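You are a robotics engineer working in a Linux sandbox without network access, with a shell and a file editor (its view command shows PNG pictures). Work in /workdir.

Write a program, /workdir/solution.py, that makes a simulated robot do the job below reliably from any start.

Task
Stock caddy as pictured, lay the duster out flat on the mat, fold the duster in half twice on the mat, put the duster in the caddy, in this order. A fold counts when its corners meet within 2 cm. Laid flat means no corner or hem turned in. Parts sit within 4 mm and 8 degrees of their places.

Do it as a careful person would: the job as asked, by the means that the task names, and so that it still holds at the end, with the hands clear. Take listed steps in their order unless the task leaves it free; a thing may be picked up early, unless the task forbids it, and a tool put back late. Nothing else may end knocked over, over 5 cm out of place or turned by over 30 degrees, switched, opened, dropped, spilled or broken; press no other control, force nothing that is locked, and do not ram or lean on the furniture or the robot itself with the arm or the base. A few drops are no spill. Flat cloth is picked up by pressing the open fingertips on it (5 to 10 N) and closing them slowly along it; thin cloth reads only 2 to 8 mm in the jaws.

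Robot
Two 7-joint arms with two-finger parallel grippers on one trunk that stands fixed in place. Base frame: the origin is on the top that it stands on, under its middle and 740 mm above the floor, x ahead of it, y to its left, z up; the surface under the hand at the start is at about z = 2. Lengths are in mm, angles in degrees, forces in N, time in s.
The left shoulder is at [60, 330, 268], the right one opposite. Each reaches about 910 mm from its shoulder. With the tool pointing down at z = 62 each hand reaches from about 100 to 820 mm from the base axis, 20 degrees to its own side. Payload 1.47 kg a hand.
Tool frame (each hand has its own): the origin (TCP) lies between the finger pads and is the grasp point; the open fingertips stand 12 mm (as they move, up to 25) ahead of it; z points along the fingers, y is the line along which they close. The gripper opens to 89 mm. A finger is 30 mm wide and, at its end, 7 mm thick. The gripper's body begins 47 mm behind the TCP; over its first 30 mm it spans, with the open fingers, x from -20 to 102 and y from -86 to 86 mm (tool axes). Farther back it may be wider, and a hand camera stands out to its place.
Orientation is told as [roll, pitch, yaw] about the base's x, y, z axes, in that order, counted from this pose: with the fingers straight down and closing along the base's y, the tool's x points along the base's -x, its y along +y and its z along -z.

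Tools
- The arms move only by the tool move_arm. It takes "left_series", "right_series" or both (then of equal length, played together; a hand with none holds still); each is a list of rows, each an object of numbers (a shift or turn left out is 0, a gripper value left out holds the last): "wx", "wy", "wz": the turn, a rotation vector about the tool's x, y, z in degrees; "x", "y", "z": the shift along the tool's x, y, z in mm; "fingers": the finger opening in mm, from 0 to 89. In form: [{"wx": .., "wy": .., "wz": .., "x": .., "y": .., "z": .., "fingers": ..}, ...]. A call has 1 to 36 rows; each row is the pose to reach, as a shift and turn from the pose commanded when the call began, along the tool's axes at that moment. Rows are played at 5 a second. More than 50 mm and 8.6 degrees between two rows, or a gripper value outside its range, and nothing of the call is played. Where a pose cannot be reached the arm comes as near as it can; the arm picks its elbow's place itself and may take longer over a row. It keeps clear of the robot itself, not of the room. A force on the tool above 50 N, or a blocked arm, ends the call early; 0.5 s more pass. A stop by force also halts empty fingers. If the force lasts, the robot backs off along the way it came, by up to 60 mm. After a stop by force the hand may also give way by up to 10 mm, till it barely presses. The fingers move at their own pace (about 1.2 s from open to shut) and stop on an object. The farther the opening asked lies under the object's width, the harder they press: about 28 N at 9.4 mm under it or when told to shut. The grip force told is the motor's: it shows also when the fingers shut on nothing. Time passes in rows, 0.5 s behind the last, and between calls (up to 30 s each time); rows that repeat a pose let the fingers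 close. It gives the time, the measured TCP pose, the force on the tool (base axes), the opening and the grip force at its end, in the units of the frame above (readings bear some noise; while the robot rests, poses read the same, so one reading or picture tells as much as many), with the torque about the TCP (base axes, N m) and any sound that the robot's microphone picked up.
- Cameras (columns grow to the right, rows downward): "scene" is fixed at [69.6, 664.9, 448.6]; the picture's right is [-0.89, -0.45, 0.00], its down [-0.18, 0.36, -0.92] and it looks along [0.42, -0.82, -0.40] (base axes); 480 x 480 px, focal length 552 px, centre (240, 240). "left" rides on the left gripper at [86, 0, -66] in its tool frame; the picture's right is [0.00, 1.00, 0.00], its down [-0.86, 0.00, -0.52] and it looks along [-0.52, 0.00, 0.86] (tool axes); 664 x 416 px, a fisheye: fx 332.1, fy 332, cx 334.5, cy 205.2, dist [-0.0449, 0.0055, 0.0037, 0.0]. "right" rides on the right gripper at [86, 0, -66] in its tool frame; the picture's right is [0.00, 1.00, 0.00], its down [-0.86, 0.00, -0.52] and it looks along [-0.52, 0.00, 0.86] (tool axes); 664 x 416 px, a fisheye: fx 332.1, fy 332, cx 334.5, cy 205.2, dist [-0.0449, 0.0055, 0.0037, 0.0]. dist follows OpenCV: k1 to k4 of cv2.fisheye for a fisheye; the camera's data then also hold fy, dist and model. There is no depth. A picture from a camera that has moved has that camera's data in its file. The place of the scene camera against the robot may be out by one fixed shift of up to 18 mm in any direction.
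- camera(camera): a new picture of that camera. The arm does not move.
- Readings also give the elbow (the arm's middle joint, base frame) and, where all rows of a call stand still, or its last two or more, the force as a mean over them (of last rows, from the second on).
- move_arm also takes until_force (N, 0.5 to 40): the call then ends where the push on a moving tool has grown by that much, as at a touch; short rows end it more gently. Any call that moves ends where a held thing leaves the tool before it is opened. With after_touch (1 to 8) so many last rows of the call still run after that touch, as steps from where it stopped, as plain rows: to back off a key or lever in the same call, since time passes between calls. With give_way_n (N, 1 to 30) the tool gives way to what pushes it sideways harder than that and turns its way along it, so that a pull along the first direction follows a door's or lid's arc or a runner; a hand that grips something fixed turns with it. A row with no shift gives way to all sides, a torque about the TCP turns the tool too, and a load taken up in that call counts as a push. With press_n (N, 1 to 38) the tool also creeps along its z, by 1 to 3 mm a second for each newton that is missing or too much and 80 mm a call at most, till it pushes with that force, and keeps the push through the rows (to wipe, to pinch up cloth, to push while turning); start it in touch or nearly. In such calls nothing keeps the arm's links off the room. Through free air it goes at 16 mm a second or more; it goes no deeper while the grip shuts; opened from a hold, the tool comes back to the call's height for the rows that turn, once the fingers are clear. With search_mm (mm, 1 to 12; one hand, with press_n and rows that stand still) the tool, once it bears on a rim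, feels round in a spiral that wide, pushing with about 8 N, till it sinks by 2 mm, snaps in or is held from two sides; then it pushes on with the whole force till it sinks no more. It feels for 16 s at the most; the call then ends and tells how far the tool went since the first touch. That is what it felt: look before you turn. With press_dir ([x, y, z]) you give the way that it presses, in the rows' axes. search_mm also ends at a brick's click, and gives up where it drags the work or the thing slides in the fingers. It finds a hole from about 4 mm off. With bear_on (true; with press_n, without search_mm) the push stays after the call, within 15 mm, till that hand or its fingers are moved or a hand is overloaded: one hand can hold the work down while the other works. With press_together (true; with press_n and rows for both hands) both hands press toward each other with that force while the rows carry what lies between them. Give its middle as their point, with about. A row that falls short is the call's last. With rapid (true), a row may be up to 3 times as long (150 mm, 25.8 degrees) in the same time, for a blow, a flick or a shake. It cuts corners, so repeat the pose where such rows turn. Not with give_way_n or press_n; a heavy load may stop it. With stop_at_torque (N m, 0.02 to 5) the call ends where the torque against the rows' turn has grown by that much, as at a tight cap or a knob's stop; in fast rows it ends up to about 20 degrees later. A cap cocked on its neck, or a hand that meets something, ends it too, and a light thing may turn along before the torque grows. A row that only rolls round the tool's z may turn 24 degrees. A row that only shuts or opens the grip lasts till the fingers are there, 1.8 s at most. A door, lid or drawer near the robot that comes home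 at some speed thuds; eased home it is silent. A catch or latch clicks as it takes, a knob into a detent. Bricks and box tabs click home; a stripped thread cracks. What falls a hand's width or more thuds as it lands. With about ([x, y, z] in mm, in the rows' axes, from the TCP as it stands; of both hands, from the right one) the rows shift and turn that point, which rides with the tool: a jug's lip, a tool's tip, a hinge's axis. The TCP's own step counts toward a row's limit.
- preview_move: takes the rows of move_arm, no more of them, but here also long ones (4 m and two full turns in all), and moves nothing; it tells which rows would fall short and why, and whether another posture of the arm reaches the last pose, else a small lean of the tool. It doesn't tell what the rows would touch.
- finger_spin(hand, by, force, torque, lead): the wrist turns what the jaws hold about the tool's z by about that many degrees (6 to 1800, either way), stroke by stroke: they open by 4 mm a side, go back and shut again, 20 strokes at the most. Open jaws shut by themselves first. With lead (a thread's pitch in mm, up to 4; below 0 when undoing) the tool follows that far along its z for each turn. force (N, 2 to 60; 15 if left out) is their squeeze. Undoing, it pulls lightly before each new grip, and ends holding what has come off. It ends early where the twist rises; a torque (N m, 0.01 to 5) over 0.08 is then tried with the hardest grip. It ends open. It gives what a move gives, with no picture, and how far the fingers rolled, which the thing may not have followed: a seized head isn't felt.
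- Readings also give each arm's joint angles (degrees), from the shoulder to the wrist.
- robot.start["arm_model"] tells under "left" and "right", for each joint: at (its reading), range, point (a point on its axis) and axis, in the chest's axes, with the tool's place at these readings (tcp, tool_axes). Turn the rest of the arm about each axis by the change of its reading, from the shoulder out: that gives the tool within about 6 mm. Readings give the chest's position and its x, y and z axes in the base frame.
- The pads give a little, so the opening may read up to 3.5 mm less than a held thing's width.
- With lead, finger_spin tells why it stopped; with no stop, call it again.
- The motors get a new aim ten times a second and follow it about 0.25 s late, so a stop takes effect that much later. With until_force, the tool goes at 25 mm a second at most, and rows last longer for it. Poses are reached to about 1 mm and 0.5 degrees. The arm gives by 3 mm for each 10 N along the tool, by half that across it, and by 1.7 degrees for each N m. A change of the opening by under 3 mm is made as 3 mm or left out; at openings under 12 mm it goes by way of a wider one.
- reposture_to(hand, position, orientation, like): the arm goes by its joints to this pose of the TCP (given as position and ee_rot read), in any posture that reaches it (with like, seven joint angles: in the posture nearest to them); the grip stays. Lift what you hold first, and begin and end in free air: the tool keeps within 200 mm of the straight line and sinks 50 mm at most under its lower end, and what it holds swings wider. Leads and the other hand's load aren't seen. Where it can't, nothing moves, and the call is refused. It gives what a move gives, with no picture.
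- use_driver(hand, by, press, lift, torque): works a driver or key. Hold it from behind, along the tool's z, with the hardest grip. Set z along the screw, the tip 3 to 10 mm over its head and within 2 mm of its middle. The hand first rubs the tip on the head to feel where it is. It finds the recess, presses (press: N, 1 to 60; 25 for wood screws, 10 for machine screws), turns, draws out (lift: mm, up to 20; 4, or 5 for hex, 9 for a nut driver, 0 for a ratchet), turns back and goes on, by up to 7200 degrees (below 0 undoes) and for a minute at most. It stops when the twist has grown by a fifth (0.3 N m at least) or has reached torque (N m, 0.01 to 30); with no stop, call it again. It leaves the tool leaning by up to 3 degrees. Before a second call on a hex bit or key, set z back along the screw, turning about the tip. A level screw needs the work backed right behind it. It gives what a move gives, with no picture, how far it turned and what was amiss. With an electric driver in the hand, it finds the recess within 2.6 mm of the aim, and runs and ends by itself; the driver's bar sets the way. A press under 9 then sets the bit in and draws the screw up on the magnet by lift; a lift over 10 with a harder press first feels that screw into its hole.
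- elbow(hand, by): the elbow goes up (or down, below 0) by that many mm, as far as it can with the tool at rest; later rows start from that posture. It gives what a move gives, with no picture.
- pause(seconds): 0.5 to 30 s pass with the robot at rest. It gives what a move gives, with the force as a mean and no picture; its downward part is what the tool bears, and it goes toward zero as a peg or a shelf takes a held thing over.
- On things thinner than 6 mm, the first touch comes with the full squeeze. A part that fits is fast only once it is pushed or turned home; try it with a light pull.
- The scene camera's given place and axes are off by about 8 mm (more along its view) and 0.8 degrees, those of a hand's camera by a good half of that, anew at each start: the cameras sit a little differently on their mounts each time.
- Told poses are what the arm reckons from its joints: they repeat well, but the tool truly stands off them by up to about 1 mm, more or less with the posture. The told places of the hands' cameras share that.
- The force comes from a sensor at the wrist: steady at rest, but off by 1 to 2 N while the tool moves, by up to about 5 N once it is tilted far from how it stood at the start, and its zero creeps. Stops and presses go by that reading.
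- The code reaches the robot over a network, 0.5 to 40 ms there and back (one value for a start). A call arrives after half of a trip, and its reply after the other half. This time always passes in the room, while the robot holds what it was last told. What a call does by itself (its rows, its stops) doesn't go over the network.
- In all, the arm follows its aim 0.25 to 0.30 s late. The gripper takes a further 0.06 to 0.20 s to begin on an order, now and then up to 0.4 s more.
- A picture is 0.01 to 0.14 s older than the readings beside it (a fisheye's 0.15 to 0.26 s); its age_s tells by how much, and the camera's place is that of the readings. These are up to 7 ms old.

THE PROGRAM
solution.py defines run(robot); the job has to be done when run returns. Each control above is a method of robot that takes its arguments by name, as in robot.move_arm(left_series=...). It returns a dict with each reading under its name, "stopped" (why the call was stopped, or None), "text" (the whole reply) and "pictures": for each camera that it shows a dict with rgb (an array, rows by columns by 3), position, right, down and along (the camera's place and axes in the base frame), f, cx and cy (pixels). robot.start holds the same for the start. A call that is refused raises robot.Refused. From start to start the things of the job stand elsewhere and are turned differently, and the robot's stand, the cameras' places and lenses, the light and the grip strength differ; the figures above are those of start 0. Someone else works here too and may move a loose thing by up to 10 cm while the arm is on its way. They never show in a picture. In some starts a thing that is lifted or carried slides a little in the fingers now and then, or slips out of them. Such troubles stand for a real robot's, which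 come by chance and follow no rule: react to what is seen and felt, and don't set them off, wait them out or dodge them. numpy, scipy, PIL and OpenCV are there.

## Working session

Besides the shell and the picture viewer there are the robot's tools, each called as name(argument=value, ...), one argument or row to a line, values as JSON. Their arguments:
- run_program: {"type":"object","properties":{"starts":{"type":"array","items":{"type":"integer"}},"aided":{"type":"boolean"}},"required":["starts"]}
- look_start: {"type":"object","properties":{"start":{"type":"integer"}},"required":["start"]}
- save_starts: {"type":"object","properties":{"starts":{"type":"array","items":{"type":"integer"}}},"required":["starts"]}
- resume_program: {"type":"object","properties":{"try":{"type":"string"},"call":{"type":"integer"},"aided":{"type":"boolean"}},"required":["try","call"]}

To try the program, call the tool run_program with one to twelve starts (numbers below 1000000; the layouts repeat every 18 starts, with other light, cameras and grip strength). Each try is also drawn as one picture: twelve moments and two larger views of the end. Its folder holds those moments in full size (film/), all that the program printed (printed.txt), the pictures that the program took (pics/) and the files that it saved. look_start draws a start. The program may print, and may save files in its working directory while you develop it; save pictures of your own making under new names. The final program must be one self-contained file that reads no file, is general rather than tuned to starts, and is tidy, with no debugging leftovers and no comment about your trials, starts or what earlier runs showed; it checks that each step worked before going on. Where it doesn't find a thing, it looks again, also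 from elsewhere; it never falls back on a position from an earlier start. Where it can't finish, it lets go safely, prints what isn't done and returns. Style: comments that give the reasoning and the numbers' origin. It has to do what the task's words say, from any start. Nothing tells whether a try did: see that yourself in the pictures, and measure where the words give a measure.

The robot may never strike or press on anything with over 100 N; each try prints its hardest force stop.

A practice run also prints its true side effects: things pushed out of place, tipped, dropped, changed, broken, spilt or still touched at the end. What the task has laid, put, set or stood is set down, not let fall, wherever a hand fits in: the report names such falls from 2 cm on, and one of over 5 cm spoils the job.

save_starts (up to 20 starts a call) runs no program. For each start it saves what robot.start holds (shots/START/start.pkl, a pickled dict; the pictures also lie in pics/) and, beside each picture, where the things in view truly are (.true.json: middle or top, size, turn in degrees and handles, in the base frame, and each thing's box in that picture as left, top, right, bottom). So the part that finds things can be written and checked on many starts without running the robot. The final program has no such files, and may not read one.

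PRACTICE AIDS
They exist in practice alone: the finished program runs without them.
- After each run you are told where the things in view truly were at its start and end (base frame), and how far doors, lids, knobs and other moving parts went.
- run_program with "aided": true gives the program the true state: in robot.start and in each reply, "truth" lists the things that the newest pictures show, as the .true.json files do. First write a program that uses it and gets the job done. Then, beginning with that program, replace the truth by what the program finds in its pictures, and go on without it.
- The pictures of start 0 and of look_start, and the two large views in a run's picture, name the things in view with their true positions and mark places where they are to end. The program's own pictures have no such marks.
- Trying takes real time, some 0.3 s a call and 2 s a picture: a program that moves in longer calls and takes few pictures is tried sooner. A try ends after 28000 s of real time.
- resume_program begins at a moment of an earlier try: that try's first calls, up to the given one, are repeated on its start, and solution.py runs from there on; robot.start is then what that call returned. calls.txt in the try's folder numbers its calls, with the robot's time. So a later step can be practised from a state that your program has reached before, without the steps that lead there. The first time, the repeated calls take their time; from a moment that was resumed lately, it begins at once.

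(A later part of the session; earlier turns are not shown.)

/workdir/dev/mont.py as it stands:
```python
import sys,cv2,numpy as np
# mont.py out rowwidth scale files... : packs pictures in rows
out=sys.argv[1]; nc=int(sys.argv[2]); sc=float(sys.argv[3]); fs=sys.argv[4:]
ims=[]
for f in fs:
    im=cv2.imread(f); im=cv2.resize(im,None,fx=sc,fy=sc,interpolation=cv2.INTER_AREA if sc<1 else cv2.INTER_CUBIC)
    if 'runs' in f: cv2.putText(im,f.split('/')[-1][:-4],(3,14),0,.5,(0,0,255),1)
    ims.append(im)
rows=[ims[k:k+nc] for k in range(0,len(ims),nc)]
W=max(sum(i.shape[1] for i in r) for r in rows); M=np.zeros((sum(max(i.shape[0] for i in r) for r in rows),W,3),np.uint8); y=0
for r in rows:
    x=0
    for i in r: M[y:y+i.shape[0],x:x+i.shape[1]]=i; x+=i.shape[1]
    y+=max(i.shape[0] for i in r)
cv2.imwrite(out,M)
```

View /workdir/v/a.png

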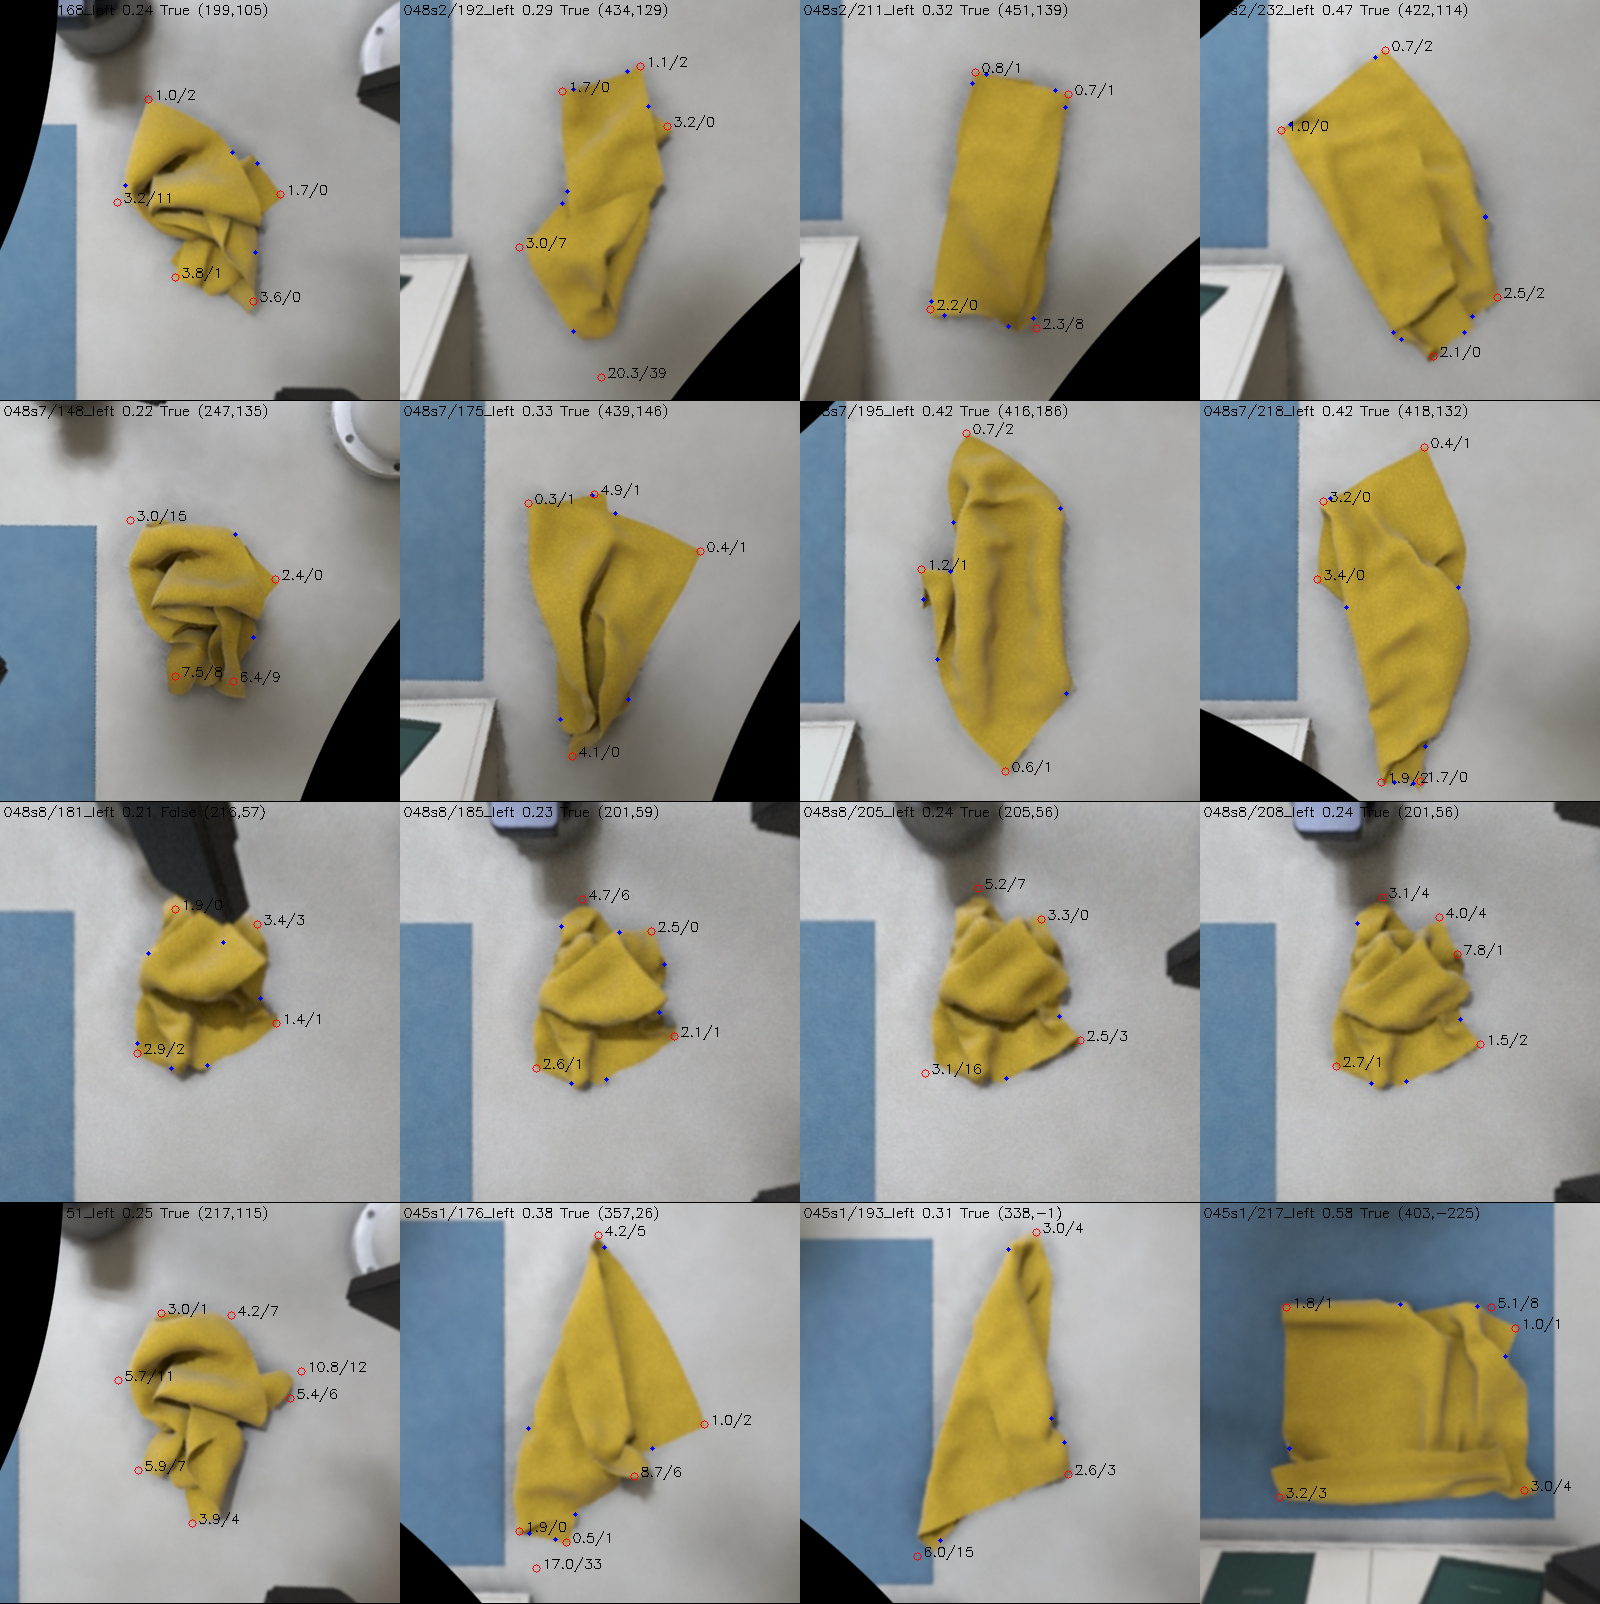

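```bash
cd /workdir; for k in 11 12 13 14 15 16 17 18 19 20 21; do echo "--- c$k"; cat dev/c$k.py | cut -c1-200; done; which gcc cc g++ clang; python3 -c "import mujoco" ; python3 -c "import numba"
```

```text
--- c11
def run(robot):
    b=resumed(robot); a=b.arms; f=Spreader(b)
    G={'left':Pose([336,12,SHUT_Z],90),'right':Pose([343,-221,SHUT_Z],-270)}
    if not f.pinch(G,45): b.look("left","right"); return
    w=f.span(); Y={h:a.aim[h].yaw for h in HANDS}
    f.carry(f.both((340,-105),175,90,w,Y),step=20); dus(a,'top')
    f.carry(f.both((300,-125),175,90,w,Y),step=20); b.look('left'); dus(a,'top'); a.call('camera',camera='scene')
    for h in HANDS: show(a,h)
    f.carry(*(f.both((x,-125),z,90,w,Y) for x,z in ((330,145),(440,45),(465,33))),step=20); dus(a,'down'); b.look('left'); a.call('camera',camera='scene')
    a.set_fingers(HANDS,20); dus(a,'opened')
    a.go_both({h:[a.aim[h].at_z(130)] for h in HANDS}); dus(a,'up')
    b.park('right'); f.look('left',(390,-125),350)
--- c12
def tq(a,h,tag,z=None):
    r=a.reading; ax=a.pose(h).axes
    T=np.array(r[h+'_ft_torque'])-(0 if z is None else z[1]); F=np.array(r[h+'_force'])-(0 if z is None else z[0])
    log(tag,'t %.1f'%r['t'],'z',r[h+'_position'][2],'rot',r[h+'_ee_rot'],'Ftool',F@ax,'Ttool(mNm)',1000*T@ax,'open',r[h+'_opening'],r[h+'_finger_force'])
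    return np.array(r[h+'_force']),np.array(r[h+'_ft_torque'])
def run(robot):
    b=resumed(robot); a=b.arms; f=Spreader(b); h='right'
    g=Pose([343,-221,SHUT_Z],-270)
    f.move(h,g.at_z(60),fingers=30); a.square_up(h)
    a.go(h,g.moved(UP*10)); a.call('pause',seconds=.5); z=tq(a,h,'free')
    a.follow({h:[g.moved(UP*-8)]},step=5.0,until_force=2.5); tq(a,h,'touch',z)
    a.press([h],[{}]*3,7); tq(a,h,'press',z)
    for w in (0.5,0.5,-1,-0.5,-0.5,1):
        a.press([h],[{'wx':float(w)}]*3,7); tq(a,h,'wx %s'%w,z)
    a.press([h],[{'wx':1.0}]*3,7); tq(a,h,'wx +1',z)
    a.press([h],[{}]*6,7,give_way_n=1.0); tq(a,h,'give way',z)
    o=own(a)
    a.press([h],[{'fingers':float(x),'z':0.01*k} for k,x in enumerate([30,27,24,21,18,15,12,6,0,0,0])],7); tq(a,h,'pinch',z); log(own(a)-o)
--- c13
def tilted(f,mid,z,w,Y,ang,lean=True):
    P=f.both(mid,z,90,w*np.cos(np.radians(ang)),Y)
    return {h:Pose(P[h].position+UP*s*w/2*np.sin(np.radians(ang)),Y[h]) for h,s in zip(HANDS,(1,-1))}
def off(a,tag):
    o=own(a); log(tag,'A-B',o[0]-o[3],'D-C',o[1]-o[2],'mid y',o[:,1].mean())
def run(robot):
    b=resumed(robot); a=b.arms; f=Spreader(b)
    w=f.span(); Y={h:a.aim[h].yaw for h in HANDS}
    f.carry(f.both((320,-115),200,90,w,Y),step=25); off(a,'top')
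    for ang in (15,-15,25,-25,-8):
        f.carry(tilted(f,(320,-115),220,w,Y,ang),step=25); off(a,'tilt %d'%ang)
        f.carry(tilted(f,(320,-115),220,w,Y,0),step=25); off(a,'level')
    f.carry(*(f.both((x,-125),z,90,w,Y) for x,z in ((300,175),(330,145),(440,45),(465,33))),step=20); off(a,'down')
    a.set_fingers(HANDS,20)
    a.go_both({h:[a.aim[h].at_z(130)] for h in HANDS}); dus(a,'up')
    b.park('right'); f.look('left',(390,-125),350)
--- c14
def run(robot):
    b=resumed(robot); a=b.arms; f=Spreader(b)
    b.look('left','right'); a.call('camera',camera='scene')
    a.go_both({h:[a.aim[h].moved(UP*4)] for h in HANDS})
    for h in HANDS: show(a,h)
    b.look('left'); 
    a.follow({h:[a.aim[h].moved(UP*10)] for h in HANDS})
    for h in HANDS: show(a,h)
    b.look('left'); a.call('camera',camera='scene')
--- c15
def run(robot):
    b=resumed(robot); a=b.arms; f=Spreader(b); h='left'
    u=bearing(42); tip=np.array([471.,24])
    g=Pose([*(tip-55*u),SHUT_Z+3],132)
    f.move(h,g,least=90,fingers=0); a.square_up(h)
    def tipz(tag): o=own(a); log(tag,'t %.1f'%a.reading['t'],'D',o[1],'|DC| %.0f |DA| %.0f'%(dist(o[1,:2],o[2,:2]),dist(o[1,:2],o[0,:2])),a.reading['left_position'],a.reading['left_force'])
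    for k,(F,T) in enumerate(((5,0.5),(5,12),(25,3))):
        o=own(a); tip=o[2,:2]+272*unit(o[1,:2]+[0,8]-o[2,:2])
        a.go(h,g.at([*(tip-50*u),SHUT_Z+3])); tipz('before')
        a.go(h,g.at([*(tip-12*u),SHUT_Z+3]),step=10); tipz('swept')
        a.press({h:[{}]*3},F,bear_on=True); a.call('pause',seconds=T); tipz('ironed %s %s'%(F,T))
        a.go(h,a.aim[h].at_z(60)); tipz('up')
        a.call('pause',seconds=2); tipz('later')
        a.go(h,g.at([*(tip-50*u),60]))
    b.park('right'); f.look('left',(390,-60),250)
--- c16
def lay1(f,yaw,x=330,lean=(0,0)):
    a=f.arms
    f.carry({"right": a.aim["right"].at_z(200)}, {"right": Pose([x, 165, 400], yaw,lean)})
    a.call("pause", seconds=0.5); dus(a,'hanging %s'%yaw); a.call('camera',camera='scene')
    f.carry(*({"right": Pose([x, y, z], yaw,lean)} for y, z in ((165, 385), (-170, 65), (-200, SHUT_Z + 20))))
    s=f.look("left", (x, 0)); f.bench.park('left')
    return s
def run(robot):
    b=resumed(robot); a=b.arms; f=Spreader(b)
    lay1(f,-265)
    a.go('right',Pose([330,-100,300],-265))
    lay1(f,-180)
--- c17
def pw(a,tag):
    o=own(a); log(tag,'t %.0f'%a.reading['t'],o.astype(int).tolist(),'AB %.0f DC %.0f AD %.0f BC %.0f AC %.0f BD %.0f'%tuple(dist(o[i],o[j]) for i,j in ((0,3),(1,2),(0,1),(3,2),(0,2),(3,1))),'top',tru
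def run(robot):
    b=resumed(robot); a=b.arms; f=Spreader(b); h='right'
    b.park('left')
    if not f.pinch({h:Pose([405,-120,SHUT_Z+2],-180)},45): b.look(h); return
    f.carry({h:Pose([405,-120,175],-180)},step=20); pw(a,'top'); a.call('camera',camera='scene')
    f.carry(*({h:Pose([380,y,z],-180)} for y,z in ((-50,175),(-80,145),(-190,48),(-215,36))),step=20); pw(a,'down'); b.look(h)
    a.set_fingers([h],20); pw(a,'opened')
    a.go(h,a.aim[h].at_z(130)); pw(a,'up'); a.call('camera',camera='scene')
    f.look(h,(380,-150),250)
--- c18
def pw(a,tag):
    o=own(a); log(tag,'t %.0f'%a.reading['t'],o.astype(int).tolist(),'AB %.0f DC %.0f AD %.0f BC %.0f AC %.0f BD %.0f'%tuple(dist(o[i],o[j]) for i,j in ((0,3),(1,2),(0,1),(3,2),(0,2),(3,1))),'top',tru
def run(robot):
    b=resumed(robot); a=b.arms; f=Spreader(b); h='right'
    # the left camera watches from the near side
    p=camera_pose((160,20,160),-30,-12)
    b.travel('left',p,250)
    if not f.pinch({h:Pose([400,-120,SHUT_Z-4],-180)},80): b.look(h); return
    a.call('camera',camera='left'); a.call('camera',camera='right')
    for z in (60,110,185):
        f.carry({h:Pose([400,-120,z],-180)},step=15); pw(a,'z%d'%z); b.look('left')
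    a.call('camera',camera='scene')
    f.carry(*({h:Pose([400,y,z],-180)} for y,z in ((-50,185),(-80,145),(-190,48),(-215,36))),step=20); pw(a,'down'); b.look(h)
    a.set_fingers([h],25); pw(a,'opened')
    a.go(h,a.aim[h].at_z(130)); pw(a,'up'); a.call('camera',camera='scene')
    b.park('left')
    f.look(h,(400,-150),250)
--- c19
def pw(a,tag):
    o=own(a); log(tag,'t %.0f'%a.reading['t'],o.astype(int).tolist(),'AB %.0f DC %.0f AD %.0f BC %.0f AC %.0f BD %.0f'%tuple(dist(o[i],o[j]) for i,j in ((0,3),(1,2),(0,1),(3,2),(0,2),(3,1))),'top',tru
def run(robot):
    b=resumed(robot); a=b.arms; f=Spreader(b); h='right'
    p=camera_pose((165,-15,130),-22,-18)
    b.travel('left',p,250)
    if not f.pinch({h:Pose([400,-120,SHUT_Z-4],-180)},70): b.look(h); return
    P=a.aim[h]
    a.call('pause',seconds=2); pw(a,'wait')
    a.set_fingers([h],16); pw(a,'16'); a.set_fingers([h],0); pw(a,'regrip'); b.look('left')
    a.set_fingers([h],24); pw(a,'24'); a.go(h,P.moved(UP*8)); a.set_fingers([h],0); pw(a,'regrip higher'); b.look('left')
    a.set_fingers([h],24); a.go(h,P.moved([-25,0,1])); a.set_fingers([h],0); pw(a,'regrip nearer edge'); b.look('left')
    a.set_fingers([h],24); a.go(h,leant(P.moved([-10,0,4]),[0,1],25)); a.set_fingers([h],0); pw(a,'regrip leant'); b.look('left')
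    f.carry({h:a.aim[h].moved(UP*50)},step=15); pw(a,'lift'); b.look('left')
    a.set_fingers([h],13); pw(a,'13'); a.set_fingers([h],0); pw(a,'regrip air'); b.look('left')
--- c20
def run(robot):
    b=resumed(robot); a=b.arms; f=Spreader(b); h='right'
    p=camera_pose((165,-15,130),-22,-18)
    b.travel('left',p,250)
    X=390; Y=-109
    if not f.pinch({h:Pose([X,Y,SHUT_Z],-180)},48): b.look(h); return
    P=a.aim[h]
    b.look('left')
    f.carry({h:Pose([X,Y,90],-180)},step=15); pw(a,'lift'); b.look('left')
    if own(a)[0][1]<-235: return
    b.park('left')
    f.carry({h:Pose([X,Y,185],-180)},step=15); pw(a,'top'); a.call('camera',camera='scene')
    f.carry(*({h:Pose([X-40,y,z],-180)} for y,z in ((-50,185),(-75,150),(-180,52),(-205,40))),step=20); pw(a,'down'); b.look(h)
    a.set_fingers([h],25); pw(a,'opened')
    a.go(h,a.aim[h].at_z(130)); pw(a,'up'); a.call('camera',camera='scene')
    f.look(h,(370,-150),250)
--- c21
def run(robot):
    b=resumed(robot); a=b.arms; f=Spreader(b); h='right'
    pw(a,'start')
    b.travel('left',camera_pose((130,-90,110),-25,-18),250); b.look('left')
    P=a.aim[h]
    a.go(h,leant(P.moved([0,-3,-4]),[0,-1],35),step=10); pw(a,'bent'); b.look('left')
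    a.set_fingers([h],30); pw(a,'opened')
    a.go(h,a.aim[h].moved(-40*a.aim[h].axes[:,2]),P.at_z(130)); pw(a,'up'); b.look('left')
    a.go(h,P.moved([0,0,0]).at_z(37),fingers=45); pw(a,'down'); b.look('left')
    a.call('move_arm',right_series=[{'fingers':float(v),'z':0.01*k} for k,v in enumerate([39,33,27,21,15,9,0,0,0])]); pw(a,'shut'); b.look('left')
    f.carry({h:P.moved([0,40,90])},step=15); pw(a,'lift'); b.look('left')
    b.park('left')
    X=256; Y=-483
    f.carry({h:Pose([330,-130,215],-180)},{h:Pose([X,Y+108,215],-180)},step=25); pw(a,'over'); a.call('camera',camera='scene')
    f.carry(*({h:Pose([X,Y+y,z],-180)} for y,z in ((100,175),(80,150),(-30,52),(-55,40))),step=20); pw(a,'down'); b.look(h)
    a.set_fingers([h],25); pw(a,'opened')
    a.go(h,a.aim[h].at_z(180)); pw(a,'up'); a.call('camera',camera='scene')
    f.look(h,(290,-483),250)which: no gcc in (/usr/local/sbin:/usr/local/bin:/usr/sbin:/usr/bin:/sbin:/bin)
which: no cc in (/usr/local/sbin:/usr/local/bin:/usr/sbin:/usr/bin:/sbin:/bin)
which: no g++ in (/usr/local/sbin:/usr/local/bin:/usr/sbin:/usr/bin:/sbin:/bin)
which: no clang in (/usr/local/sbin:/usr/local/bin:/usr/sbin:/usr/bin:/sbin:/bin)
Traceback (most recent call last):
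  File "<string>", line 1, in <module>
    import numba
ModuleNotFoundError: No module named 'numba'
```

```bash
cd /workdir; grep -h taut runs/0*/log.txt | cut -c1-200 | tail; grep -h -A60 STOCKED runs/048_start8/log.txt | cut -c1-220 | head -40; python3 dev/mont.py v/a.png 3 0.8 shots/9/pics/*.png 2>/dev/null || ls shots/9
```

```text
[ 188] taut 292 t=294.2 left [379.3, 145.2, 286.9] [-0.1, 0.1, -128.2] F [0.5, -1.0, -0.7] open 2.3 6.4 q [32, -21, -2, 128, -1, 73, 82] stopped in row 8 (right hand): the force on the tool changed by
[ 188] taut 292 t=294.2 right [380.3, -146.8, 288.5] [0.0, -0.2, -90.0] F [0.2, 1.3, 0.0] open 2.7 9.5 q [56, -23, -22, 127, -9, 74, -51] stopped in row 8 (right hand): the force on the tool changed b
[ 318] taut 250 t=333.0 left [352.1, -4.9, 311.5] [0.3, 0.2, 45.3] F [0.1, 0.5, -0.5] open 0.0 0.0 q [25, -7, 22, 110, 3, 76, -88] 
[ 318] taut 250 t=333.0 right [350.1, -254.1, 314.8] [0.1, 0.1, -44.8] F [0.4, -0.1, -0.2] open 2.3 9.0 q [65, -45, -34, 132, -23, 87, -94] 
[ 350] taut 225 t=338.5 left [351.4, -17.4, 311.5] [0.4, 0.2, 45.1] F [0.4, -0.1, -0.2] open 0.0 22.5 q [22, -5, 26, 108, 2, 76, -87] stopped in row 6 (left hand): the force on the tool changed by as 
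[ 350] taut 225 t=338.5 right [348.6, -242.1, 314.5] [-0.1, -0.3, -45.0] F [0.2, -0.1, -0.1] open 2.7 9.8 q [66, -44, -33, 132, -23, 87, -92] stopped in row 6 (left hand): the force on the tool change
[ 108] taut 205 t=340.0 left [350.3, -27.1, 310.7] [-0.3, 0.1, -104.9] F [0.4, -1.0, -0.5] open 2.1 27.7 q [29, -3, 20, 107, 1, 76, 124] stopped in row 4 (left hand): the force on the tool changed by 
[ 108] taut 205 t=340.0 right [349.4, -232.2, 315.2] [0.1, -0.2, -45.1] F [0.2, 1.0, -0.2] open 2.7 9.8 q [66, -43, -33, 132, -22, 86, -92] stopped in row 4 (left hand): the force on the tool changed 
[ 601] taut 200 + -5 of 40 [-0.3 -5.3  0.3] [-0.4  5.6 -1.3] True
[ 334] STOCKED 179.1
[ 349] LOOK 0.22 t 190 [[236,132,19],[211,48,18],[78,25,1],[62,120,6]] AB 175 DC 136 AD 88 BC 96 AC 192 BD 166 top 69 0.23 open 88.7 45.9
[ 349]     [([137, -22], 2.4, 9, 65, 81), ([215, 46], 3.3, 4, 41, 32), ([230, 111], 3.8, 3, 31, 31), ([56, 117], 4.0, 3, 34, 31)]
[ 349] plan 18.7 room 29 [{'left': ([218, 108, 28], 260)}, {'left': ([560, 70, 33], 225)}]
[ 361] squared from [-13. -69.  67. 160.  62.  78.  87.] in 1.6 t=199.2 left [218.3, 108.2, 109.8] [0.0, -0.2, -99.8] F [-0.1, 0.2, 0.0] open 29.9 0.1 q [29, -32, 28, 164, 20, 46, 119] 
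[ 392] level {'left': (1.13, 6.6, 29.4)}
[ 400] level {'left': (1.18, 6.8, 29.2)}
[ 406] level {'left': (1.33, 7.0, 29.2)}
[ 413] level {'left': (0.85, 6.3, 29.0)}
[ 420] level {'left': (1.38, 8.5, 28.6)}
[ 475] pinched t 218 [[234,137,1],[221,47,15],[77,23,1],[60,119,4]] AB 175 DC 147 AD 92 BC 98 AC 194 BD 177 top 47 0.24 open 6.1 45.9
[ 485] eased t 219 [[229,140,2],[220,48,19],[77,23,1],[60,119,4]] AB 170 DC 146 AD 94 BC 98 AC 192 BD 176 top 48 0.24 open 3.7 45.9
[ 522] hanging t 224 [[201,94,360],[194,25,292],[185,70,102],[176,83,191]] AB 171 DC 195 AD 97 BC 90 AC 260 BD 118 top 390 0.11 open 3.1 45.9
[ 566] released t 230 [[581,100,4],[468,77,1],[316,124,3],[395,124,1]] AB 188 DC 159 AD 115 BC 79 AC 266 BD 87 top 38 0.31 open 39.4 45.9
[ 579] LOOK 0.28 t 235 [[583,102,1],[468,77,1],[316,124,2],[395,124,1]] AB 189 DC 159 AD 118 BC 79 AC 268 BD 87 top 36 0.31 open 88.7 45.9
[ 579]     [([324, 33], 1.4, 3, 81, 75), ([411, 152], 2.5, 3, 42, 86), ([545, 37], 2.9, 1, 29, 108), ([570, 85], 2.9, 6, 34, 40), ([324, 128], 4.1, 4, 92, 40)]
[ 579] plan 6.2 room 29 [{'right': ([405, 121, 28], -54)}, {'right': ([560, 70, 33], -134)}]
[ 594] squared from [ 27.  30.  30. 102. -18.  53. -61.] in 1.3 t=247.5 right [405.8, 121.2, 110.2] [-0.1, 0.0, -54.4] F [0.1, -0.1, 0.2] open 29.9 0.0 q [52, 26, 0, 102, 0, 51, -72] 
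[ 614] level {'right': (1.02, 6.6, 28.3)}
[ 619] level {'right': (1.29, 7.8, 28.0)}
[ 624] level {'right': (1.28, 7.8, 28.0)}
[ 629] level {'right': (0.99, 7.8, 27.9)}
[ 634] level {'right': (1.23, 8.2, 27.7)}
[ 675] pinched t 267 [[584,103,1],[470,76,1],[323,140,2],[399,133,1]] AB 187 DC 160 AD 117 BC 76 AC 264 BD 91 top 39 0.31 open 88.7 3.7
[ 683] eased t 269 [[584,103,1],[470,76,1],[323,140,2],[398,134,1]] AB 189 DC 160 AD 117 BC 75 AC 264 BD 92 top 39 0.31 open 88.7 1.4
[ 703] TROUBLE right hand did not arrive: stopped in row 17 (right hand): the held thing left the tool; the commanded pose is now the measured one
[ 728] LOOK 0.23 t 290 [[225,135,1],[245,38,1],[194,118,3],[194,107,11]] AB 43 DC 95 AD 99 BC 14 AC 35 BD 86 top 61 0.24 open 88.7 40.1
[ 728]     [([235, 133], 2.1, 1, 29, 86), ([131, 110], 2.5, 0, 31, 37), ([267, -3], 2.6, 1, 39, 146), ([98, 41], 4.7, 6, 36, 34)]
[ 729] plan 6.9 room 26 [{'right': ([226, 104, 28], -53)}, {'right': ([560, 70, 33], -134)}]
[ 757] level {'right': (0.83, 5.8, 30.6)}
[ 762] level {'right': (0.85, 7.5, 30.1)}
[ 767] level {'right': (1.17, 8.4, 30.3)}
[ 772] level {'right': (0.61, 6.8, 30.2)}
[ 777] level {'right': (0.75, 8.4, 30.1)}
[ 795] pinched t 312 [[241,138,3],[245,39,1],[202,127,1],[205,113,4]] AB 44 DC 98 AD 99 BC 15 AC 41 BD 84 top 55 0.25 open 88.7 0.0
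[ 801] eased t 314 [[240,137,1],[245,39,1],[202,127,1],[205,113,4]] AB 43 DC 98 AD 98 BC 15 AC 39 BD 84 top 54 0.25 open 88.7 0.0
[ 801] TROUBLE the fingers came up empty
[ 825] LOOK 0.24 t 328 [[252,132,1],[243,34,1],[185,115,2],[188,103,6]] AB 70 DC 100 AD 98 BC 13 AC 69 BD 88 top 53 0.26 open 88.7 40.1
[ 825]     [([243, 136], 1.5, 2, 30, 82), ([266, -7], 2.7, 1, 41, 146), ([96, 38], 3.1, 4, 32, 35), ([117, 95], 4.0, 4, 32, 71)]
```

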